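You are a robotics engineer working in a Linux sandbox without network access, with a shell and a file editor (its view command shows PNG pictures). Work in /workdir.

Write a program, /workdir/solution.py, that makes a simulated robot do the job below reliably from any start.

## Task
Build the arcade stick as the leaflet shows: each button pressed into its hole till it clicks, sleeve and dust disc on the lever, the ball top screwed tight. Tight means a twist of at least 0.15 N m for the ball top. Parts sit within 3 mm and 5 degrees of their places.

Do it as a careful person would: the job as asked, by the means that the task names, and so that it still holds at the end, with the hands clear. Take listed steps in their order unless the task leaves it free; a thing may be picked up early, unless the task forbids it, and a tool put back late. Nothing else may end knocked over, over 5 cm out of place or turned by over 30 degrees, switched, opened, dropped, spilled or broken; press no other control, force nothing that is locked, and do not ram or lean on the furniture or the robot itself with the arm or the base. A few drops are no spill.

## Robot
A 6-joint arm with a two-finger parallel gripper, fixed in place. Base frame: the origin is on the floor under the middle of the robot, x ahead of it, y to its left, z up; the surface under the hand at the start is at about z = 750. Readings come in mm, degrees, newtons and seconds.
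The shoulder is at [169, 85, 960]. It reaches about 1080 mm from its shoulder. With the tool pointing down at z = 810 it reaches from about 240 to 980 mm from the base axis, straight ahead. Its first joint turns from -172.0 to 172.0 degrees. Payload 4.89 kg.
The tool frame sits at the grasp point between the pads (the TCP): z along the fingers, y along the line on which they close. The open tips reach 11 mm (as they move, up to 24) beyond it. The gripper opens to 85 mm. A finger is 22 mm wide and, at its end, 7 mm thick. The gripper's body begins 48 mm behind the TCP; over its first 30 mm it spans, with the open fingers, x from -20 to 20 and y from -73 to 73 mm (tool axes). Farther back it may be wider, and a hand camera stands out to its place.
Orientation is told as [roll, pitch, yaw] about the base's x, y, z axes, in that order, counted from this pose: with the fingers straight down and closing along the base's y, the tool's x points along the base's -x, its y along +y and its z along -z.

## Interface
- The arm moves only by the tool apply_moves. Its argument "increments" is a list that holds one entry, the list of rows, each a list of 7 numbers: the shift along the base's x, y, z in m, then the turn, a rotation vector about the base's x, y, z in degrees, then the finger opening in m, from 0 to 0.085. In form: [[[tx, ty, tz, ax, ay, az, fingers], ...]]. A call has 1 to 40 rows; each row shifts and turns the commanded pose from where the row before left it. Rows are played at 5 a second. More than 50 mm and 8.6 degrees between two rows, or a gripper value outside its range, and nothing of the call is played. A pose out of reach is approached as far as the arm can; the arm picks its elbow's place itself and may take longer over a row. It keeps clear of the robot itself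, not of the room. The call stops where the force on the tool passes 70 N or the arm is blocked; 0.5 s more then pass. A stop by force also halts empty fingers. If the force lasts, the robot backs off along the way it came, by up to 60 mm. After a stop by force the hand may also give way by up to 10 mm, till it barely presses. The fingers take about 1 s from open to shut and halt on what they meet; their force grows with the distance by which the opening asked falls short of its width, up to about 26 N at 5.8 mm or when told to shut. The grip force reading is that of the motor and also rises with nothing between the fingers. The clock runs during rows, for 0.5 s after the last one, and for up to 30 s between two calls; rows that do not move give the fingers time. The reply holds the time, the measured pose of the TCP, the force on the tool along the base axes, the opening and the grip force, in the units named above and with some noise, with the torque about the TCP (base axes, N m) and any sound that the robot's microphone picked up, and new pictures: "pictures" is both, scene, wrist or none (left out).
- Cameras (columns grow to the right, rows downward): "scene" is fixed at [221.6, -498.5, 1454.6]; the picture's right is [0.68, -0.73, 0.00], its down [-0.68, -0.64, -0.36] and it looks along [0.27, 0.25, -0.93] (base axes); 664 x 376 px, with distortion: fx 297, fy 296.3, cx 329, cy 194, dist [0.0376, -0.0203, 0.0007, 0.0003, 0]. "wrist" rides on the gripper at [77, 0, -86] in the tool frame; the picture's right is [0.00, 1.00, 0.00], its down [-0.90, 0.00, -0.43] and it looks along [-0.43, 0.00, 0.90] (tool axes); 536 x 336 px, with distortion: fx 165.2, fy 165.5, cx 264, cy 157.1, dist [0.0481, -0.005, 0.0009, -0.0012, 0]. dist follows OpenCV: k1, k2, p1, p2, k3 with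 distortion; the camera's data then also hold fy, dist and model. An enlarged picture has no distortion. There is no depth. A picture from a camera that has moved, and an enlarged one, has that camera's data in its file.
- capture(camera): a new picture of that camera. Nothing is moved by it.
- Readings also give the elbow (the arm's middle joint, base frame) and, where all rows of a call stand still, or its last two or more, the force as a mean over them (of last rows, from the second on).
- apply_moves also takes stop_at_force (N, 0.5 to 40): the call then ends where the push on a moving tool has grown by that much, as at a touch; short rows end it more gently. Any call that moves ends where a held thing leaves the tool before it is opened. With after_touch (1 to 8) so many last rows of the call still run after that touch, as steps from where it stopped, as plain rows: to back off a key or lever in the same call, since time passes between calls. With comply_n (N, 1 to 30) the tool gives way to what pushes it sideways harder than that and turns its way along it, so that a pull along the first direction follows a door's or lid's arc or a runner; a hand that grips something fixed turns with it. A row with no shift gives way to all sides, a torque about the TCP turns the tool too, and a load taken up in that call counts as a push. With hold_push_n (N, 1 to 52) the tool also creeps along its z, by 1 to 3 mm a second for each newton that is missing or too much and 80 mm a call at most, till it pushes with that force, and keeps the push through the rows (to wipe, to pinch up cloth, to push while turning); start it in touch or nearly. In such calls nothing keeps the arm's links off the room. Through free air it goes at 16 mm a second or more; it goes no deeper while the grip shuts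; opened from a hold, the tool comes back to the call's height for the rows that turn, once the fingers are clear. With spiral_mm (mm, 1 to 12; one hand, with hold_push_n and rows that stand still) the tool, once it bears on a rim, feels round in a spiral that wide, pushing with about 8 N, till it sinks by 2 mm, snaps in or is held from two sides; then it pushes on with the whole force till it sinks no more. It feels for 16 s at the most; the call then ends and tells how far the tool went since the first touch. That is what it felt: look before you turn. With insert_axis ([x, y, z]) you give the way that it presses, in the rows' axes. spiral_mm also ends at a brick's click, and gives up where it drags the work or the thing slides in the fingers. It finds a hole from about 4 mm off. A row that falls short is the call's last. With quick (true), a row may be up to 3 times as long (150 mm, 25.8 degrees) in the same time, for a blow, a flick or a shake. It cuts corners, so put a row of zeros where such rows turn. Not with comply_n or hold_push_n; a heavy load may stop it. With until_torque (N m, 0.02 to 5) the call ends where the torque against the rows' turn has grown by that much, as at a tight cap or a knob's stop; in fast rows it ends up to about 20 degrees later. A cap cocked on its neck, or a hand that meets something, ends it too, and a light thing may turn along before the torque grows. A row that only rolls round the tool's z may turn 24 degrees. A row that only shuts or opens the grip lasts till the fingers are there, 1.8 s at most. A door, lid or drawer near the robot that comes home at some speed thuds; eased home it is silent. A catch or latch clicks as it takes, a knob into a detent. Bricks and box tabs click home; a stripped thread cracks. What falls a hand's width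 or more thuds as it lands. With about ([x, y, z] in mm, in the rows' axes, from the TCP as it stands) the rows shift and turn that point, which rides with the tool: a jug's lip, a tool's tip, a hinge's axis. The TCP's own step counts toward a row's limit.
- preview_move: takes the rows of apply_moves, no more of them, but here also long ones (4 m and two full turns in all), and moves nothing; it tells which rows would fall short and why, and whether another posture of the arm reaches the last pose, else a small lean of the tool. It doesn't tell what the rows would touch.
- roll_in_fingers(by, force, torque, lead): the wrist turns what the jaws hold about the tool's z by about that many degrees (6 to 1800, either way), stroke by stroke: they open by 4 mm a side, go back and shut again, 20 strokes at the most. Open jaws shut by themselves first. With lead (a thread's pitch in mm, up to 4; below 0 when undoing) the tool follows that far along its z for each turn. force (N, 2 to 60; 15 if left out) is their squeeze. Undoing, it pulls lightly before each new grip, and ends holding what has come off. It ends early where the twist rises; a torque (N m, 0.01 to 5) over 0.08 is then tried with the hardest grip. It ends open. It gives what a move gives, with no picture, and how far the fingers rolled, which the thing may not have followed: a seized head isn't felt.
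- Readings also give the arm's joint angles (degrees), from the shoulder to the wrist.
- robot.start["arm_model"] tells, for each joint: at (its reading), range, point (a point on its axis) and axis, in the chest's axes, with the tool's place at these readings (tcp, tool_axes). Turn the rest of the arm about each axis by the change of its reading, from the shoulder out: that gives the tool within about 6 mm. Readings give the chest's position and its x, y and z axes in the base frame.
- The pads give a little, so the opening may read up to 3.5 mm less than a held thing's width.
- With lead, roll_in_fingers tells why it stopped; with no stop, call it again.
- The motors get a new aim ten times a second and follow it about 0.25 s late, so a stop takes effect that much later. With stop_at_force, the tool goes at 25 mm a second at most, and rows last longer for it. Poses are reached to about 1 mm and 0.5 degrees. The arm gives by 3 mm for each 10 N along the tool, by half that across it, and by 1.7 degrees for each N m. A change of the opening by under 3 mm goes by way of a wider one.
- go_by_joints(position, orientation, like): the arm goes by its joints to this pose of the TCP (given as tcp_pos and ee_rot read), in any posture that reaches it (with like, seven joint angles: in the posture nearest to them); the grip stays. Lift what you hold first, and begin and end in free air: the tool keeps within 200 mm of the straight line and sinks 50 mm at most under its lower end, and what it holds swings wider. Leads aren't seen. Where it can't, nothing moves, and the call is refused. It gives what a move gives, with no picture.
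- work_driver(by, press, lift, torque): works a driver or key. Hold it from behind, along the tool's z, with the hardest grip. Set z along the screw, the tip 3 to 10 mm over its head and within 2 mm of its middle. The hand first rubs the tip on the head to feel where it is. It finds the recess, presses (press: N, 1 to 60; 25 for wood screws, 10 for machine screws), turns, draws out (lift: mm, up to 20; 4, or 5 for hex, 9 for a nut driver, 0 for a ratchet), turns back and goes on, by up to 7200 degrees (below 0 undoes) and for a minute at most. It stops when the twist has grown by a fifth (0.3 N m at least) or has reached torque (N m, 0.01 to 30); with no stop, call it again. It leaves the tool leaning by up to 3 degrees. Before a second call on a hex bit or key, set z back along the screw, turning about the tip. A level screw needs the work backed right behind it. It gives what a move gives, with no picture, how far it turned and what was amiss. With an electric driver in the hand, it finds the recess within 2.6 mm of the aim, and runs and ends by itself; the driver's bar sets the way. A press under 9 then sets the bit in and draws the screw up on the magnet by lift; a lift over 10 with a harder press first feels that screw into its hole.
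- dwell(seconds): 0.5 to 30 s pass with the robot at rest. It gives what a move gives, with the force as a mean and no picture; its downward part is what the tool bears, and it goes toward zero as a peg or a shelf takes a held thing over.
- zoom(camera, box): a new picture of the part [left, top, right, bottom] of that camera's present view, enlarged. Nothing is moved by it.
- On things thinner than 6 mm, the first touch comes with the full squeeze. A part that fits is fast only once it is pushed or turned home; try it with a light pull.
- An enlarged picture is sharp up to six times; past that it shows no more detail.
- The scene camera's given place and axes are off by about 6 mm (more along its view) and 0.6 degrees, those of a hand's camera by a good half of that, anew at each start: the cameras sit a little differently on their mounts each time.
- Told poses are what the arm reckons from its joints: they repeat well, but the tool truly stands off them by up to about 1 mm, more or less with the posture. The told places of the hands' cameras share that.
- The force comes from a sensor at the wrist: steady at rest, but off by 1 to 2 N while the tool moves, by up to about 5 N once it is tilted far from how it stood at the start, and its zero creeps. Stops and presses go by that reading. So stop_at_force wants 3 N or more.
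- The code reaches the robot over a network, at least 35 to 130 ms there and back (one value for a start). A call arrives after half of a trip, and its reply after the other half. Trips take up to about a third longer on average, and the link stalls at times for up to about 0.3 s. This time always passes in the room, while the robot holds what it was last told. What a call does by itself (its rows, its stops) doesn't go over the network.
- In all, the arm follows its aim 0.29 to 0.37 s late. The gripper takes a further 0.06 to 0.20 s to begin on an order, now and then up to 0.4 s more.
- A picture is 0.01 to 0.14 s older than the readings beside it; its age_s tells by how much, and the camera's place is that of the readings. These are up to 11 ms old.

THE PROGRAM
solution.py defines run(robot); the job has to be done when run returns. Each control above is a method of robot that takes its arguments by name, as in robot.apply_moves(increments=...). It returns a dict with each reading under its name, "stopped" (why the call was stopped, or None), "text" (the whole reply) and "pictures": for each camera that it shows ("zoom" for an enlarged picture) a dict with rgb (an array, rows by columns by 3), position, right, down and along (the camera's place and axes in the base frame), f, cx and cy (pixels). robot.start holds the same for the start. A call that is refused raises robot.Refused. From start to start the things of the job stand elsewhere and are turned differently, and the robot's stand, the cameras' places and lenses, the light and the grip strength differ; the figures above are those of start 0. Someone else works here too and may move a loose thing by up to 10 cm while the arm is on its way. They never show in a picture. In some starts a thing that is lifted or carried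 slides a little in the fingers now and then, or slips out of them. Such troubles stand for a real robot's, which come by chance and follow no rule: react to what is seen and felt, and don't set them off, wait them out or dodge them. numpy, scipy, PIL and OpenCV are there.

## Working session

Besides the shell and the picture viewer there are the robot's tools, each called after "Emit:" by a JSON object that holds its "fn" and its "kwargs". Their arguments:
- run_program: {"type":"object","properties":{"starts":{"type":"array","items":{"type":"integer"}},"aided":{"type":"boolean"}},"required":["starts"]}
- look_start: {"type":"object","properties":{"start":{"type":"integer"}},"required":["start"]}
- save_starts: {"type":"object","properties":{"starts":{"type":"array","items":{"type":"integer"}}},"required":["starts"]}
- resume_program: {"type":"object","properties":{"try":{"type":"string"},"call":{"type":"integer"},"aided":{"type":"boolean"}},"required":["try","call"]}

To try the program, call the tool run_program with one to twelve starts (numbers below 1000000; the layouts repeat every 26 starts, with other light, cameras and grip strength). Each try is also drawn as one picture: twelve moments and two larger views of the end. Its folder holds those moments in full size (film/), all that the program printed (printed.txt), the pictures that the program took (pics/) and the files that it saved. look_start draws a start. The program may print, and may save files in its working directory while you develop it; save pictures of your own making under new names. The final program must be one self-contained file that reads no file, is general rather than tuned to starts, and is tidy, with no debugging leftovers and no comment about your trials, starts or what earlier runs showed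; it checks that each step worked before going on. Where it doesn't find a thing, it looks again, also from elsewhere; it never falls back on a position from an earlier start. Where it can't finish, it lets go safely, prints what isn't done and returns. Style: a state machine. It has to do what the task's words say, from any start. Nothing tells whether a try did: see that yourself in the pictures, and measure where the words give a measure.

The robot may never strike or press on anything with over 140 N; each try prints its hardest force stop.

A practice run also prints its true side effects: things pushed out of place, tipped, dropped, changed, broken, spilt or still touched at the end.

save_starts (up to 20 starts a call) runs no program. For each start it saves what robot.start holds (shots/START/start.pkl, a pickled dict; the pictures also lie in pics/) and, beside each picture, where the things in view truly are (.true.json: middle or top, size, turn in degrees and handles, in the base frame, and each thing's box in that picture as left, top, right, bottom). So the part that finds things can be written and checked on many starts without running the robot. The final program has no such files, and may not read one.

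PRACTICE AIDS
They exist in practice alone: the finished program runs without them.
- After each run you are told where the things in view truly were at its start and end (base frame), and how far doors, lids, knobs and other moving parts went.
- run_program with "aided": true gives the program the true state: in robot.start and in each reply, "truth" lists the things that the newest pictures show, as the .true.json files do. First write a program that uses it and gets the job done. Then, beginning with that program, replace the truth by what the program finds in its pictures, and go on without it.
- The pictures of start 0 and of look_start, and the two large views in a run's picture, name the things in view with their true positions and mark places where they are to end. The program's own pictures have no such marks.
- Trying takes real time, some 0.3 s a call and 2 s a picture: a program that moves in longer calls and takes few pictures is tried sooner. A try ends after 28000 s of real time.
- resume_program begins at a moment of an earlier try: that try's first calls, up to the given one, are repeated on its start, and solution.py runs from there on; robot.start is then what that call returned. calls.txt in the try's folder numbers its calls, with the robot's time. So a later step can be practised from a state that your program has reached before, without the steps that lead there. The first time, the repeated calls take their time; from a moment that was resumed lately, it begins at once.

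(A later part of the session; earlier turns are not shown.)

```bash
cd /workdir && cat src/e_parts.py
```

```text
# ---------------------------------------------------------------- the loose parts

@dataclass(frozen=True)
class Shape:
    """A round part. Levels count along its axis from its middle, which is where it is gripped when it stands."""
    profile: tuple             # (radius, level) from bottom to top
    radius: float
    foot: float                # height of the middle when it stands
    grip_depth: float          # how far the finger tips reach past the middle
    tilts: tuple = (0,)        # the tilts at which it can rest
    bore: float = 0.0
    holder: float = 0.0        # how much higher it stands on the kit's holder

    @property
    def ends(self):
        return np.array([self.profile[0][1], self.profile[-1][1]] if self.profile else [0.0, 0.0])

    def rise(self, tilt):
        """How far its highest point is over its middle."""
        up, across = np.cos(np.radians(tilt)), np.sin(np.radians(tilt))
        return max((level * up + radius * across for radius, level in self.profile), default=self.radius)

    def drop(self, tilt):
        """How high its middle is over what it rests on."""
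        return self.rise(180 - tilt) if self.profile else self.foot

    def radius_at(self, levels):
        return np.interp(levels, *np.transpose(self.profile)[::-1], left=0, right=0) if self.profile else self.radius


def button_shape(radius, foot, grip_depth):
    corners = ((3.5, -foot), (1.85, 2 - foot), (1.85, -1.7), (0, -1.7), (0, 0.8), (1, 1.9), (3.9, 1.9), (4.1, 4.55))
    profile = tuple((radius - inset, level) for inset, level in corners) + ((0.0, BUTTON_TOP - SEAT),)
    return Shape(profile, radius, foot, grip_depth, tilts=(0, 85, 180))


BUTTON = button_shape(16.5, foot=25.7, grip_depth=8.0)
SMALL_BUTTON = button_shape(13.5, foot=22.7, grip_depth=7.0)
SLEEVE = Shape(((6.75, -12.5), (6.75, 12.1)), 6.75, foot=12.5, grip_depth=5.0, tilts=(0, 90), bore=4.7, holder=5.0)
DISC = Shape(((18.95, -1.0), (18.95, 1.0)), 19.0, foot=1.0, grip_depth=5.0, bore=7.3, holder=13.0)
BALL = Shape((), 17.35, foot=16.2, grip_depth=9.0, holder=5.0)
SHAPES = dict(white=SMALL_BUTTON, red=BUTTON, yellow=BUTTON, green=BUTTON, blue=BUTTON,
              sleeve=SLEEVE, disc=DISC, ball=BALL)
COLOURS = dict(sleeve="black", disc="black", ball="red")
HUES = dict(red=2.0, yellow=46.0, green=137.0, blue=219.0)
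BUTTONS = ("white", *HUES)
NEARLY_KNOWN = 10.0            # a part placed this well shows or hides the same edges as expected


@dataclass(eq=False)
class Part:
    kind: str
    middle: np.ndarray
    axis: np.ndarray
    share: float = 1.0         # how much of its outline the pictures confirm

    @property
    def shape(self):
        return SHAPES[self.kind]

    @property
    def tilt(self):
        return angle_between(self.axis, UP)

    @property
    def centre(self):
        """The point half way between its ends."""
        return self.middle + self.shape.ends.mean() * self.axis

    @property
    def spread(self):
        """How far it reaches out from its centre, seen from above."""
        return np.hypot(self.shape.radius, np.ptp(self.shape.ends) / 2 * np.sin(np.radians(self.tilt)))


def square_to(axis):
    first = unit(np.cross(axis, UP if abs(axis[2]) < 0.9 else [1.0, 0.0, 0.0]))
    return first, np.cross(axis, first)


def directions(around, within, spacing):
    """Directions spread evenly up to some angle from a given one."""
    first, second = square_to(around)
    found = []
    for tilt in np.radians(np.arange(0, within + 0.1, spacing)):
        ways = heading(np.linspace(0, 360, int(360 * np.sin(tilt) / spacing) + 1, endpoint=False))
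        found += list(np.cos(tilt) * around + np.sin(tilt) * ways[:, :2] @ [first, second])
    return found


def circle(middle, axis, radius, spacing):
    """Points of a circle and its tangents there."""
    first, second = square_to(axis)
    angles = np.linspace(0, 2 * np.pi, int(2 * np.pi * radius / spacing), endpoint=False)[:, None]
    cos, sin = np.cos(angles), np.sin(angles)
    return middle + radius * (cos * first + sin * second), cos * second - sin * first


def outline(view, shape, middle, axis, spacing):
    """The edges that a part shows to a camera, as points and tangents."""
    sight = unit(view.place - middle)
    if shape is BALL:
        near = shape.radius / np.linalg.norm(view.place - middle)
        return circle(middle + sight * shape.radius * near, sight, shape.radius * np.sqrt(1 - near ** 2), spacing)
    apart = np.linalg.norm(np.diff(shape.profile, axis=0), axis=1) > min(1.6, 4 * view.pixel_size(middle))
    corners = [corner for corner, distinct in zip(shape.profile, np.r_[True, apart]) if distinct]
    corners += [(shape.bore, level) for level in shape.ends]
    lines = [circle(middle + level * axis, axis, radius, spacing) for radius, level in corners]
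    side = np.cross(axis, sight)
    for (radius, bottom), (_, top) in zip(shape.profile, shape.profile[1:]):
        levels = np.arange(bottom + 2, top - 1, spacing / max(np.linalg.norm(side), 0.01))[:, None]
        for sign in (-1, 1):
            lines.append((middle + levels * axis + sign * radius * unit(side), np.tile(axis, (len(levels), 1))))
    points, tangents = (np.vstack(part) for part in zip(*lines))
    onward = points[:, None] - middle + unit(view.place - points)[:, None] * np.geomspace(0.4, 36, 22)[:, None]
    levels = onward @ axis
    radii = np.linalg.norm(onward - levels[..., None] * axis, axis=-1)
    hidden = np.any((radii < shape.radius_at(levels) - 0.05) & (radii > shape.bore + 0.05), 1)
    return points[~hidden], tangents[~hidden]


def unhidden(view, points, tangents):
    """Leaves out what the fingers or the case hide; also gives the count that a score is to be taken of."""
    seen = ~view.hides(points)
    return points[seen], tangents[seen], max(seen.sum(), 0.6 * len(points))


def match_outline(view, shape, middle, axis, reach, least):
    """Slides a part's outline over the picture. Returns the places where it fits, each with how well (0 to 1)."""
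    points, tangents = outline(view, shape, middle, axis, 1.5)
    count = len(points)
    if reach <= NEARLY_KNOWN:
        points, tangents, count = unhidden(view, points, tangents)
    centre, pixels = view.project(middle), view.project(points)
    if len(points) < 10 or not view.shows(centre, -40):
        return []
    angles = 2 * np.radians(bearing(view.project(points + 0.1 * tangents) - pixels) + 90)
    offsets = np.rint(pixels - centre).astype(int)
    half, span = np.abs(offsets).max(), int(reach / view.pixel_size(middle)) + 2
    corner = np.rint(centre).astype(int) - span - half
    size = 2 * (span + half) + 1
    score = 0
    for image, weights in zip(view.edge_field, (np.cos(angles), np.sin(angles))):
        kernel = np.zeros((2 * half + 1, 2 * half + 1), np.float32)
        np.add.at(kernel, (offsets[:, 1] + half, offsets[:, 0] + half), weights / count)
        patch = cv2.warpAffine(image, np.c_[np.eye(2), -corner].astype(float), (size, size), flags=cv2.INTER_NEAREST)
        score = score + cv2.matchTemplate(patch, kernel, cv2.TM_CCORR)
    rows, columns = np.nonzero((score >= least) & (score == maximum_filter(score, half)))
    places = view.on_level(corner + half + np.c_[columns, rows], middle[2])
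    return sorted(zip(score[rows, columns].tolist(), places), key=lambda match: -match[0])


def fit_outline(views, part, shifts, turns=(), reaches=(1.0, 0.6)):
    """Refines a part's pose. Shifts (mm) and turns (degrees) are the ways it may be off, each as long as is likely."""
    shifts, turns = np.reshape(shifts, (-1, 3)), np.reshape(turns, (-1, 3))
    scales = [view.pixel_size(part.middle) for view in views]
    values = np.zeros(len(shifts) + len(turns))

    def posed(values):
        return part.middle + values[:len(shifts)] @ shifts, turn(values[len(shifts):] @ turns)

    def misses(values):
        place, rotation = posed(values)
        return [edges.misses(view, place + local @ rotation.T) * scale
                for view, scale, (local, edges, _) in zip(views, scales, sightings)]

    for reach in reaches:
        place, rotation = posed(values)
        sightings = []
        for view, scale in zip(views, scales):
            points, tangents, count = unhidden(view, *outline(view, part.shape, place, rotation @ part.axis, 1.0))
            if len(points) < 10 or not view.shows(view.project(place)):
                return replace(part, share=0.0)
            edges = find_edges(view, points, points - place, tangents, max(reach, 1.5 * scale), "any")
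            sightings.append(((points - place) @ rotation, edges, count))
        values = robust_fit(lambda v: np.concatenate(misses(v)), values, max(reach / 3, 0.5 * max(scales)), 150)
    place, rotation = posed(values)
    share = min(np.sum(np.abs(miss) < max(0.3, 0.8 * scale)) / count
                for miss, scale, (_, _, count) in zip(misses(values), scales, sightings))
    return Part(part.kind, place, rotation @ part.axis, share)


def kind_by_colour(view, part):
    """Which of the kit's parts of the same shape has the colour that a picture shows at a part's place, if any."""
    def mean(points):
        return np.median(sample(view.rgb, view.project(points)[None])[0], 0) + 1.0

    shape, sight = part.shape, unit(view.place - part.middle)
    if shape.profile and part.axis @ sight > 0.4:
        top = part.middle + shape.ends[1] * part.axis
        own = mean(circle(top, part.axis, (shape.radius + shape.bore) / 2, 1.0)[0])
    else:
        own = mean(circle(part.centre, sight, 0.5 * shape.radius, 1.0)[0])
    brightness = own.mean() / mean(circle(part.centre, sight, shape.radius + 16, 3.0)[0]).mean()
    hue, saturation, _ = colorsys.rgb_to_hsv(*own)
    fits = {name: saturation > 0.42 and abs(wrap(360 * hue - known)) < 16 for name, known in HUES.items()}
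    fits.update(white=saturation < 0.25 and brightness > 0.65, black=saturation < 0.35 and brightness < 0.8)
    return next((kind for kind in SHAPES if SHAPES[kind] is shape and fits[COLOURS.get(kind, kind)]), None)


def scan(view, kind, axis, level, wanted, least):
    """Where in a whole picture a part may be, at a given axis and height; a part's share is how well it fits."""
    tiles = box_points(np.arange(34.0, view.size[0], 67), np.arange(34.0, view.size[1], 67), [0])[:, :2]
    places = view.on_level(tiles, level)
    for place in places[(np.linalg.norm(places - view.place, axis=1) < 750) & wanted(places, 45)]:
        reach = max(35 * view.pixel_size(place), NEARLY_KNOWN + 1)
        for score, middle in match_outline(view, SHAPES[kind], place, axis, reach, least):
            if wanted(middle, 0) and view.shows(view.project(middle), 8):
                yield Part(kind, middle, axis, score)


def sift(parts):
    """Keeps the likeliest of the parts seen at one place. A red button also fits the ball's plain outline."""
    kept = []
    for part in sorted(parts, key=lambda part: 0.35 * (part.shape is BALL) - part.share):
        if not any(overlap(part, other) for other in kept):
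            kept.append(part)
    return kept


def overlap(part, other):
    return np.linalg.norm((part.centre - other.centre)[:2]) < part.shape.radius + other.shape.radius - 4


def find_standing(view, table, wanted):
    """The parts that a picture shows standing on the table or their holder."""
    parts = []
    for kind in ("red", "white", "sleeve", "disc", "ball"):
        shape = SHAPES[kind]
        level = table + shape.foot + shape.holder * (shape is DISC)
        for part in scan(view, kind, UP, level, wanted, 0.45):
            part.kind = kind_by_colour(view, part)
            if part.kind:
                depth = unit(view.place - part.middle) * (5.0 if shape.holder else 0.5)
                part = fit_outline([view], part, [[5.0, 0, 0], [0, 5.0, 0], depth], reaches=(2.0, 1.0, 0.6))
                part.middle = view.on_level(view.project(part.middle), level)
                parts += [part] * bool(part.share > (0.7 if shape is BALL else 0.5))
    return sift(parts)


def find_leads(view, kind, floor, wanted, holes=False):
    """Where a picture may show a part that has come to rest on a floor, in any way that it can."""
    shape = SHAPES[kind]
    rests = [(turn(tilt * heading(yaw)) @ UP, shape.drop(tilt)) for tilt in shape.tilts
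             for yaw in (np.arange(0.0, 360.0, 15.0) if 0 < tilt < 180 else [0.0])]
    least = 0.3 if COLOURS.get(kind, kind) in HUES else 0.4
    return [part for axis, height in rests + [(UP, 5.0)] * (holes and kind in BUTTONS)
            for part in scan(view, kind, axis, floor + height, wanted, least) if kind_by_colour(view, part) == kind]


def seen_twice(looks):
    """The parts that looks from different places agree on."""
    def agree(part, other):
        return part.kind == other.kind and np.linalg.norm(part.middle - other.middle) < 8

    return sift([part for look in looks for part in look
                 if any(agree(part, other) for another in looks if another is not look for other in another)])


def crossing(views, places):
    """Where the lines of sight to a place seen in each picture cross, and by how much they miss each other."""
    if len(views) == 1:
        return places[0], 0.0
    rays = [unit(place - view.place) for view, place in zip(views, places)]
    across = [np.eye(3) - np.outer(ray, ray) for ray in rays]
    point = np.linalg.solve(sum(across) + 1e-6 * np.eye(3), sum(a @ place for a, place in zip(across, places)))
    return point, sum(np.linalg.norm(a @ (point - place)) for a, place in zip(across, places))


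def best_pose(views, part, axes, reach):
    """The pose near a part's place, with one of some axes, that fits the pictures best."""
    best = replace(part, share=0.0)
    for axis in axes:
        middle = part.centre - part.shape.ends.mean() * axis
        matches = [match_outline(view, part.shape, middle, axis, reach, 0.15) for view in views]
        if all(matches):
            scores, places = zip(*(found[0] for found in matches))
            middle, miss = crossing(views, places)
            score = np.mean(scores) - max(miss - 1.5, 0) / 20
            if score > best.share and np.linalg.norm(middle - part.middle) < 80:
                best = Part(part.kind, middle, axis, score)
    return best


def find_pose(views, part, within, reach):
    """Measures a part that is near a place, with its axis within some angle of the one it had."""
    within *= part.shape is not BALL
    part = best_pose(views, part, directions(part.axis, within, 7.5), reach)
    part = best_pose(views, part, directions(part.axis, min(within, 9), 3.0), 5.0)
    part = fit_outline(views, part, 3 * np.eye(3), np.multiply(square_to(part.axis), min(within, 3)))
    if part.shape.bore and part.tilt > 105:
        part.axis = -part.axis
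    return part if all(kind_by_colour(view, part) == part.kind for view in views) else replace(part, share=0.0)


def find_held(view, part, tool_axes):
    """Measures a held part that may have slid or swung between the fingers."""
    x, y, z = tool_axes.T
    best = replace(part, share=0.0)
    for angle in (0,) if part.shape is BALL else range(-24, 25, 3):
        for sunk in (0.0, 2.5, 5.0):
            axis = turn(angle * y) @ part.axis
            for score, place in match_outline(view, part.shape, part.middle + sunk * z, axis, 8.0, 0.2)[:1]:
                score -= abs(angle) / 200 + sunk / 60
                best = Part(part.kind, place, axis, score) if score > best.share else best
    play = 6 if np.linalg.norm(best.middle - part.middle) > 2.4 or angle_between(best.axis, part.axis) > 1 else 1
    return fit_outline([view], best, [1.5 * play * x, y, 0.7 * play * z], [0.5 * play * y], (0.7, 0.6, 0.5))


def find_thread(view, middle):
    """The ball's axis, away from the brass ring round its thread, if the picture shows that ring."""
    sight = unit(view.place - middle)
    first, second = square_to(sight)
    flat = box_points(np.arange(-1, 1.01, 0.03), np.arange(-1, 1.01, 0.03), [0])[:, :2]
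    flat = flat[np.linalg.norm(flat, axis=1) < 0.95]
    ways = flat @ [first, second] + np.sqrt(1 - np.sum(flat ** 2, 1, keepdims=True)) * sight
    red, green, blue = np.moveaxis(cv2.GaussianBlur(view.rgb, (0, 0), 1.0), 2, 0)
    brass = ((green - blue > 0.25 * red) & (green > 0.62 * red) & (green < 0.95 * red)).astype(np.float32)
    across = unit(np.cross(ways, first + 0.01 * second))
    angles = np.linspace(0, 2 * np.pi, 24, endpoint=False)[:, None, None]
    outward = np.cos(angles) * across + np.sin(angles) * np.cross(ways, across)
    ring_share, bore_share, shell_share = (
        sample(brass, view.project(middle + BALL.foot * ways + radius * outward)).mean(0) for radius in (3.8, 1.5, 6.2))
    score = ring_share - shell_share - 0.3 * bore_share
    best = score > max(score.max() - 0.1, 0.4)
    return -unit(ways[best].mean(0)) if best.any() else None
```

```bash
cd /workdir && cat src/f_plan.py
```

```text
# ---------------------------------------------------------------- keeping the hand clear

def hand_outline(opening):
    """Points on the outside of the fingers, the gripper, its camera and the wrist, in tool axes."""
    half, tip = opening / 2, tip_length(opening)
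    finger = np.vstack([
        box_points([-11, -4, 4, 11], [half, half + 7.5], [tip, tip - 6]),
        box_points([-11, 0, 11], [half, half + 13], [tip - 14, tip - 26, tip - 38]),
        box_points([-14, 0, 14], [half + 18, half + 31], [tip - 42]),
        box_points([-18, 18], [half + 30, max(half + 30, 66)], [-55, -75, -95])])
    round_parts = [heading(np.arange(0, 360, 30.0)) * radius + UP * z
                   for radius, z in ((38, -80), (38, -130), (42, -190), (45, -280))]
    return np.vstack([finger, finger * [1, -1, 1], box_points([-20, 20], [-20, 0, 20], [-48]),
                      box_points([-56], [-20, 20], [-78, -128]),
                      box_points([65, 82, 99], [-17, 0, 17], [-80, -120])] + round_parts)


@dataclass
class Grasp:
    """A way to take a part. A rough one is good only for moving it out of a tight place."""
    part: Part
    cost: float = np.inf
    axes: np.ndarray = None
    point: np.ndarray = None   # the part's middle in tool axes
    width: float = 0.0
    rough: bool = False

    @property
    def position(self):
        return self.part.middle - self.axes @ self.point


@dataclass
class Hold:
    """A held part's middle and axis in tool axes, and the tool's lean for setting it down, if it has to be."""
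    point: np.ndarray
    axis: np.ndarray
    lean: float = None


def upright_lean(axis):
    """The lean of the tool at which an axis, given in tool axes, points up."""
    return np.degrees(np.arctan2(-axis[..., 0], -axis[..., 2]))


def grip_level(part):
    """Where along its axis a part is gripped: a fallen one by the end that the fingers can get at."""
    if part.shape is SLEEVE and part.tilt > 45:
        return 6.0
    return 9 - part.shape.foot if part.tilt > 125 and part.kind in BUTTONS else 0.0


class Bench:
    """What is known of the work place, and the choice of hand poses that keep clear of it."""

    LEANS = (0, 8, -8, 15, -15, 22, -22, 29, -29, 36, -36, -43, -50)

    def __init__(self, arm):
        self.arm = arm
        self.case = None
        self.parts = []
        self.done = 0
        self.area = []
        self.holder = None
        self.bumps = []
        self.tried = []

    @property
    def panel(self):
        return self.case[2]

    @property
    def table(self):
        return self.panel - CASE_HEIGHT

    @property
    def carry_height(self):
        return self.panel + LEVER_HEIGHT + 52

    @property
    def filled(self):
        return min(self.done, len(HOLES))

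    def beside_case(self, points, margin):
        local = (points - self.case[:3]) @ turn(UP * self.case[3])
        return np.any(np.abs(local[..., :2]) > CASE_HALF + margin, -1)

    def floor(self, point):
        return self.table if self.beside_case(point, 0) else self.panel

    def seat(self, step):
        """Where the middle of a step's part has to end."""
        kind, place = STEPS[step]
        return case_point(self.case, place, dict(sleeve=SLEEVE.foot, disc=DISC.foot, ball=BALL_SEAT).get(kind, SEAT))

    def accounted_for(self, part):
        """Whether what looks like a part is a button that is already in, or a part that is known."""
        return (any(np.linalg.norm(part.middle - self.seat(step)) < 6 for step in range(self.filled))
                or any(np.linalg.norm(part.centre - other.centre) < 15 for other in self.parts))

    def outside(self, points):
        """How far points lie outside the area between the robot, the case and the parts; walls may stand there."""
        corners = [case_point(self.case, CASE_HALF * side) for side in ((1, 1), (1, -1), (-1, 1), (-1, -1))]
        sides = ConvexHull(np.array(self.area + corners + [self.arm.shoulder])[:, :2]).equations
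        return np.max(points[..., :2] @ sides[:, :2].T + sides[:, 2], -1)

    def posts(self, without):
        """All that stands up from the table and the case, as (place, radius, top)."""
        lever = SLEEVE.radius if self.done > len(HOLES) else SLEEVE.bore
        posts = [(case_point(self.case, LEVER), lever, self.panel + LEVER_HEIGHT)] + self.bumps
        for place, radius in zip(HOLES[:self.filled], HOLE_RADII):
            middle = case_point(self.case, place)
            posts += [(middle, radius + 1.5, self.panel + 3), (middle, radius - 2.6, self.panel + BUTTON_TOP)]
        return posts + [(part.centre, part.spread, part.middle[2] + part.shape.rise(part.tilt))
                        for part in self.parts if part is not without]

    def ground(self, points, margin, without=None):
        """The height of what stands under points, or within a margin of them."""
        height = np.where(self.beside_case(points, margin), self.table, self.panel)
        for place, radius, top in self.posts(without):
            near = np.hypot(points[..., 0] - place[0], points[..., 1] - place[1]) < radius + margin
            height = np.where(near, np.maximum(height, top), height)
        return height

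    def strain(self, positions, axes, opening, without=None):
        """How awkward tool poses are; infinite where they are out of reach or the hand would hit something."""
        lifted = np.c_[positions[:, :2], np.full(len(positions), self.carry_height)]
        usable = self.arm.reaches(positions, axes) & self.arm.reaches(lifted, axes)
        hand = hand_outline(opening)
        points = positions[usable, None] + hand @ axes[usable].transpose(0, 2, 1)
        heights = points[..., 2] - self.table
        overhang = np.max(self.outside(points) - np.minimum(18 + 0.45 * heights, 44), 1, initial=0)
        lowest = heights[:, hand[:, 2] < -15].min(1, initial=32)
        cost = (overhang / 12) ** 2 + (32 - lowest) / 3 + (self.arm.posture(positions, axes)[1][usable] / 150) ** 2
        for margin, price in ((1.5, np.inf), (3.5, 6.0), (7.0, 1.5)):
            clash = np.any(points[..., 2] < self.ground(points, margin, without) + 0.4, 1)
            cost += np.where(clash, price, 0)
        costs = np.full(len(positions), np.inf)
        costs[usable] = cost
        return costs

    def _improve(self, best, axes, costs, level, offsets, depths, width, rough=False):
        """The better of a grasp and some others, with the gripped level at offsets and depths from the finger tips."""
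        part = best.part
        for tried in self.tried:
            costs = costs + 8 * np.exp(10 * (np.sum(axes * tried, (1, 2)) - 3))
        for price, offset, depth in ((0, offsets, 1.0), (2, offsets, 0.6), (4, 6.5, 0.7), (4, -6.5, 0.7), (6, offsets, 0.2)):
            if costs.min() + price < best.cost:
                points = np.zeros((len(axes), 3)) - level * part.axis @ axes
                points[:, 0] += offset
                points[:, 2] += tip_length(width) - depth * depths
                positions = part.middle - np.einsum("nij,nj->ni", axes, points)
                total = costs + price + self.strain(positions, axes, width + GAP, part)
                i = total.argmin()
                if total[i] < best.cost:
                    best = Grasp(part, total[i], axes[i], points[i], width, rough)
        return best

    def plan_grasp(self, part):
        """The best way to take a part so that it can then be stood upright, or as nearly so as the hand can lean."""
        shape, level = part.shape, grip_level(part)
        yaws = bearing(part.axis) + np.arange(0.0, 360.0, 6.0)
        leans = (0,) if shape is BALL and part.tilt < UPRIGHT else self.LEANS
        axes = np.array([attitude(yaw, lean) for lean in leans for yaw in yaws])
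        askew = np.degrees(np.arcsin(np.abs(part.axis @ axes)[:, 1])) / (12 if shape is BALL else 3)
        axes, askew = axes[askew < 4], askew[askew < 4]
        now, later = upright_lean(UP @ axes), upright_lean(part.axis @ axes)
        feasible = self.limited(later)
        left = np.abs(later - feasible)
        costs = (now / 15) ** 2 + askew ** 2 + left / 3 + 15 * (left > max(22, part.tilt - 68))
        slant_now, slant_later = np.sin(np.radians([now, feasible]))
        best = self._improve(Grasp(part), axes, costs, level, 4.75 * (slant_now + slant_later),
                             shape.grip_depth * (1 - 0.3 * np.abs(slant_now)), 2 * shape.radius_at(level))
        if 45 < part.tilt < 135 and shape is not BALL:
            axes = np.array([attitude(yaw, lean) for lean in (0, 15, -15) for yaw in yaws])
            best = self._improve(best, axes, np.full(len(axes), 45.0), shape.ends.mean(), 0.0, 6.0, 2 * part.spread - 4, True)
        return best

    def limited(self, lean):
        return np.clip(lean, min(self.LEANS), max(self.LEANS))

    def plan_setting(self, hold, target, opening, axes):
        """The best turn about the upright of the tool's axes for bringing a held point down to a target.

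        Returns its cost, the axes, and how far over the target the point has to stay for the fingers to be clear.
        """
        turns = np.arange(-180.0, 180.0, 10.0)
        axes = turn(UP * turns[:, None]) @ axes
        positions = target - axes @ hold
        points = positions[:, None] + hand_outline(opening) @ axes.transpose(0, 2, 1)
        lifts = np.max(self.ground(points, 3.6) + 1.5 - points[..., 2], 1, initial=0)
        costs = self.strain(positions + lifts[:, None] * UP, axes, opening) + lifts / 2 + np.abs(turns) / 200
        best = costs.argmin()
        return costs[best], axes[best], lifts[best]

    def turning_place(self, position, axes):
        """The nearest place on the way to the case where the hand has room to turn."""
        hub = at_height(self.case, position[2])
        for share in np.linspace(0, 1, 9):
            place = position + share * (hub - position)
            upright = attitude(self.arm.outward(place))
            if self.outside(place) < -55 and self.arm.reaches(place + 30 * heading(self.arm.outward(place)), upright):
                break
        return place if self.arm.reaches(place, axes) else position

    def free_places(self):
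        """Places on the table that lie well inside the work area and away from everything in it, best first."""
        area = np.array(self.area)
        grid = box_points(*(np.arange(low, high, 15.0) for low, high in zip(area.min(0)[:2], area.max(0)[:2])), [self.table])
        sides = ConvexHull(area[:, :2]).equations
        room = np.minimum(-self.outside(grid), 45 - np.max(grid[:, :2] @ sides[:, :2].T + sides[:, 2], 1) * 3)
        for place, radius, _ in self.posts(None) + [(self.holder, 65.0, 0)] * (self.holder is not None):
            room = np.minimum(room, np.linalg.norm((grid - place)[:, :2], axis=1) - radius)
        local = np.abs((grid - self.case[:3]) @ turn(UP * self.case[3]))[:, :2]
        room = np.minimum(room, np.linalg.norm(np.maximum(local - CASE_HALF, 0), axis=1))
        room -= np.maximum(np.linalg.norm((grid - self.arm.shoulder)[:, :2], axis=1) - 680, 0) / 2
        return grid[np.argsort(-room)]
```

```bash
cd /workdir && sed -n 1,330p src/g_job.py
```

```text
# ---------------------------------------------------------------- the job

class State(Enum):
    FIND_CASE = auto()
    CALIBRATE = auto()
    SURVEY = auto()
    SEARCH = auto()
    APPROACH = auto()
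    GRASP = auto()
    SET_DOWN = auto()
    STUDY_BALL = auto()
    ALIGN = auto()
    LOWER = auto()
    PRESS = auto()
    SCREW = auto()
    UNSCREW = auto()
    CHECK = auto()
    RECOVER = auto()
    INSPECT = auto()
    GIVE_UP = auto()
    END = auto()


# Views of the case for calibration: yaw, direction and size of the tilt, distance, and shift to the side.
CALIBRATION_VIEWS = ((0, 0, 0, 320, 0), (60, 0, 0, 200, 0), (150, 0, 25, 210, 0), (90, 0, 0, 210, 70),
                     (90, 0, 0, 210, -70), (0, 0, 25, 210, 0), (0, 0, 0, 190, 0), (-70, -60, 22, 210, 0),
                     (-150, 0, 0, 190, 0), (-90, 30, 25, 210, 0))
HOVER = 45.0
PATIENCE = dict.fromkeys(State, 14) | {State.SURVEY: 2, State.APPROACH: 30}


class Job:
    """The state machine. Each state is the method of its name, which returns the next state."""

    def __init__(self, robot):
        self.robot = robot
        self.arm = Arm(robot)
        self.eye = Eye(robot, self.arm)
        self.bench = Bench(self.arm)
        self.visits = Counter()
        self.calibrated = False
        self.plan = None           # how the present step's part is to be taken
        self.hold = None           # how it is held
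        self.setting = None        # the tool's axes for fitting it, and how far over its seat it is let go
        self.left_at = None        # where it was last, while it is neither held nor known to be anywhere
        self.thread_known = False
        self.tight = False

    def run(self):
        state = State.FIND_CASE
        while state is not State.END:
            self.visits[state] += 1
            if self.visits[state] > PATIENCE[state]:
                state = State.GIVE_UP
            try:
                state = getattr(self, state.name.lower())()
            except (Interrupted, self.robot.Refused):
                state = State.END if state is State.GIVE_UP else State.RECOVER
        for step in range(self.bench.done, len(STEPS)):
            print(f"Not done: {describe(step)}.")

    # ---- helpers

    @property
    def kind(self):
        return STEPS[self.bench.done][0]

    @property
    def shape(self):
        return SHAPES[self.kind]

    @property
    def seat(self):
        return self.bench.seat(self.bench.done)

    def resume(self):
        if self.hold:
            return State.ALIGN if self.hold.lean is None else State.SET_DOWN
        if not self.calibrated:
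            return State.CALIBRATE
        if not self.bench.area:
            return State.SURVEY
        if self.bench.done == len(STEPS):
            return State.INSPECT
        return State.APPROACH if self.left_at is None else State.CHECK

    def advance(self):
        self.bench.done += 1
        self.bench.bumps, self.bench.tried, self.left_at = [], [], None
        self.visits.clear()
        return self.resume()

    def move(self, position=None, axes=None, wary=False, **options):
        if not self.arm.go(position, axes, **options, **({"stop_at_force": 8.0} if wary else {})):
            raise Interrupted

    def rise(self, height):
        if self.arm.position[2] < height - 2:
            self.move(at_height(self.arm.position, height), step=15)

    def travel(self, position, axes, opening=None):
        """Goes over everything to a pose. The hand turns only where it has room, and feels its way in strange places."""
        arm, bench = self.arm, self.bench
        near = np.linalg.norm((position - arm.position)[:2]) < 12
        turning = Rotation.from_matrix(axes @ arm.axes.T).magnitude() > np.radians(10)
        strange = bool(bench.area) and bench.outside(position) > 25
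        if turning or not near:
            self.rise(bench.carry_height)
            above = at_height(position, max(position[2], bench.carry_height))
            if turning:
                inside = bench.turning_place(arm.position, arm.axes)
                if np.linalg.norm(inside - arm.position) > 5:
                    self.move(inside, opening=opening)
                self.move(bench.turning_place(above, axes), axes, opening=opening)
            if above[2] > position[2] + 5:
                self.move(above, axes, strange, opening=opening)
        self.move(position, axes, strange or position[2] < bench.carry_height - 5, opening=opening, step=20, rest=2)

    def look(self, target, height):
        view = self.eye.look(target, height)
        view.blocks.append(case_block(self.bench.case))
        return view

    def look_over_case(self, case, height):
        """A picture of the case from above."""
        axes = attitude(self.arm.outward(case))
        self.rise(case[2] + 90)
        self.move(self.eye.stand(case[:3], axes, 320), axes, rest=2)
        return self.eye.look(case[:3], height)

    def track_case(self, view):
        """Refines the case's pose in a picture; tells whether it is still about where it was."""
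        pose, _, share = fit_case(view, self.bench.case, self.bench.filled)
        if share > 0.4:
            self.bench.case = pose
        return share > 0.4

    def case_guesses(self):
        """Where the case may be: where it was, where the fixed camera shows it, and where the hand's camera does."""
        panel, filled = TABLE_Z + CASE_HEIGHT, self.bench.filled
        if self.bench.case is not None:
            yield 1.0, self.bench.case
        scene = View(self.robot.capture(camera="scene")["pictures"]["scene"])
        yield search_case(scene, panel, (450, 0), (550, 950), filled)
        for angle in (-60, -20, 20, 60):
            place = at_height(self.arm.shoulder + 350 * heading(angle), panel + 230)
            self.rise(panel + 90)
            self.move(place, attitude(angle), rest=2)
            yield search_case(self.eye.look(at_height(place, panel), 900), panel, place, 450, filled)

    # ---- finding things

    def find_case(self):
        bench = self.bench
        for score, guess in self.case_guesses():
            if score < 0.4:
                continue
            score, pose = search_case(self.look_over_case(guess, 380), guess[2], guess, 260, bench.filled)
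            if score < 0.4:
                continue
            pose, _, share = fit_case(self.look_over_case(pose, 230), pose, bench.filled, 0.7 if self.calibrated else 6.0)
            if share > 0.4:
                bench.case = pose
                return self.resume()
        return State.GIVE_UP

    def calibrate(self):
        """Finds how the hand's camera sits on its mount, from views of the case."""
        bench, shots, misfit = self.bench, [], np.inf
        first, outward = bench.case, self.arm.outward(bench.case)
        middle = case_point(bench.case, (20, 5))
        for yaw, direction, tilt, distance, side in CALIBRATION_VIEWS:
            axes = turn(np.cross(-UP, heading(outward + direction)) * tilt) @ attitude(outward + yaw)
            position = self.eye.stand(middle, axes, distance) + side * axes[:, 1]
            if not self.arm.reaches(position, axes):
                continue
            self.move(position, axes, rest=2)
            view = self.eye.look(middle, 190)
            pose, sightings, share = fit_case(view, bench.case, 0, height_play=6.0)
            if share < 0.6:
                pose = search_case(view, bench.panel, middle, 200, 0)[1]
                pose, sightings, share = fit_case(view, pose, 0, height_play=6.0)
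            if share < 0.45 or np.linalg.norm(pose[:2] - first[:2]) > 15:
                return State.FIND_CASE
            shots.append((view, sightings))
            self.eye.mount_error, bench.case, misfit = calibrate(shots, bench.case)
        if misfit > 0.5:
            self.eye.mount_error = np.zeros(6)
            return State.FIND_CASE
        self.calibrated = True
        return self.resume()

    def round_trip(self, shift):
        """Looks in all directions from above the case; yields the pictures taken at each stand."""
        bench = self.bench
        hub = at_height(bench.case, bench.table + 280) + shift
        for yaw in self.arm.outward(bench.case) + np.array([0, -50, 50, 100, -100, -150, 150]):
            for side in (-45, 45):
                self.travel(hub + side * heading(yaw + 90), attitude(yaw, 18), opening=85)
                yield [self.look(at_height(hub + far * heading(yaw), bench.table), 290) for far in (100, 330)]

    def on_table(self, places, doubt):
        return self.bench.beside_case(places, 5 - doubt)

    def on_panel(self, places, doubt):
        return ~self.bench.beside_case(places, 10 + doubt)

    def survey(self):
        """Looks round until all parts that are still needed have been seen from two places."""
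        bench, looks = self.bench, []
        needed = Counter(kind for kind, _ in STEPS[bench.done:])
        for views in self.round_trip(-50 * bool(bench.area) * heading(self.arm.outward(bench.case))):
            looks.append(sift([part for view in views for part in find_standing(view, bench.table, self.on_table)]))
            bench.parts = seen_twice(looks)
            if not needed - Counter(part.kind for part in bench.parts):
                break
        bench.area += [part.middle for part in bench.parts]
        if bench.holder is None:
            bench.holder = next((part.middle for part in bench.parts if part.kind == "disc"), None)
        return State.APPROACH if bench.area else State.FIND_CASE

    def lookouts(self):
        """Pictures for a search: first of where the part was last, from several sides, then of everything."""
        arm, bench = self.arm, self.bench
        if self.left_at is not None:
            place = at_height(self.left_at, bench.floor(self.left_at))
            for yaw, height in zip(arm.outward(place) + np.array([0, 110, -110]), (230, 330, 330)):
                axes = attitude(yaw)
                stand = bench.turning_place(self.eye.stand(place, axes, 300), axes)
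                if arm.reaches(stand, axes):
                    self.travel(stand, axes, opening=85)
                    yield self.look(place, height)
        for views in self.round_trip(45 * heading(137.0 * self.visits[State.SEARCH])):
            yield from views

    def search(self):
        """Looks for the present step's part, however and wherever it has come to rest."""
        bench, dismissed = self.bench, []
        self.thread_known = False
        for view in self.lookouts():
            leads = (find_leads(view, self.kind, bench.table, self.on_table)
                     + find_leads(view, self.kind, bench.panel, self.on_panel, holes=True))
            if self.kind not in BUTTONS and view.shows(view.project(self.seat), 30):
                leads.append(Part(self.kind, self.seat + 10 * UP, UP, 0.5))
            leads = [lead for lead in leads if not bench.accounted_for(lead)
                     and sum(np.linalg.norm(lead.centre - place) < 20 for place in dismissed) < 2]
            for lead in sift(leads)[:3]:
                part = self.study(lead)
                if part:
                    return self.judge(part)
                dismissed.append(lead.centre)
        self.left_at = None
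        return State.SURVEY

    def study(self, lead):
        """Looks closely at a lead from two places; gives the part if it really is one."""
        arm, bench = self.arm, self.bench
        views = [self.look(lead.centre, 100)]
        part = find_pose(views, lead, 180, 20)
        if part.share < 0.45:
            return None
        asides = [arm.position + side * arm.axes[:, 1] for side in (-90, 90)]
        self.move(min(asides, key=lambda place: bench.outside(place) + 999 * ~arm.reaches(place, arm.axes)), rest=2)
        views.append(self.look(part.centre, 100))
        part = find_pose(views, part, 180, 25)
        if part.share < 0.6 or not bench.table - 3 < part.centre[2] < bench.panel + 65 or bench.accounted_for(part):
            return None
        return replace(part, axis=UP) if part.tilt < 6 else part

    def judge(self, part):
        """Decides what to do with the present step's part, now that it has been seen."""
        off = part.middle - self.seat
        if np.linalg.norm(off[:2]) < 2 and part.tilt < 8:
            seated = abs(off[2]) < 2
            if self.kind in BUTTONS and off[2] < 14:
                return self.advance() if seated and self.visits[State.PRESS] else State.PRESS
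            if seated and (self.shape is not BALL or self.tight):
                return self.advance()
        if part.shape is SLEEVE and part.tilt > 75:
            part = min((part, replace(part, axis=-part.axis)), key=lambda either: self.bench.plan_grasp(either).cost)
        self.bench.parts.append(part)
        self.left_at = None
        return State.APPROACH

    # ---- taking a part

    def approach(self):
        """Brings the hand over the part of the present step and measures where exactly it is."""
        bench = self.bench
        plans = [bench.plan_grasp(part) for part in bench.parts if part.kind == self.kind]
        if not plans:
            return State.SEARCH
        plan = min(plans, key=lambda plan: plan.cost - (bench.floor(plan.part.middle) - bench.table))
        part = None
        if plan.axes is None:
            bench.bumps = []
        else:
            self.travel(plan.position + HOVER * UP, plan.axes, plan.width + GAP)
            part = self.measure(plan.part)
        bench.parts.remove(plan.part)
        if part is None:
            self.left_at = plan.part.centre
            return State.SEARCH
        bench.parts.append(part)
        turned = angle_between(part.axis, plan.part.axis) > (UPRIGHT if part.shape is BALL else 5)
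        if turned or np.linalg.norm(part.middle - plan.part.middle) > 5:
            return State.APPROACH
        self.plan = replace(plan, part=part)
        return State.GRASP

    def measure(self, earlier):
        """Measures a part from near by, if it is still there: what it rests on, and how it lies."""
        shape, view = earlier.shape, self.look(earlier.centre, 90)
        part = find_pose([view], earlier, 15 * (earlier.tilt > 1), 25)
        if part.share < 0.55:
            return None
        part = fit_outline([view], part, 8 * np.eye(3))
        floor = self.bench.floor(part.middle) + shape.drop(part.tilt)
        level = min((floor, floor + shape.holder), key=lambda z: abs(z - part.middle[2]))
        if abs(level - part.middle[2]) < 4:
            part.middle = view.on_level(view.project(part.middle), level)
            part = fit_outline([view], part, np.diag([5, 5, 0.3]))
        if shape is BALL:
            axis = find_thread(view, part.middle)
            part.axis = part.axis if axis is None else axis
            self.thread_known |= axis is not None or (level > floor and not self.visits[State.SEARCH])
        return part
```

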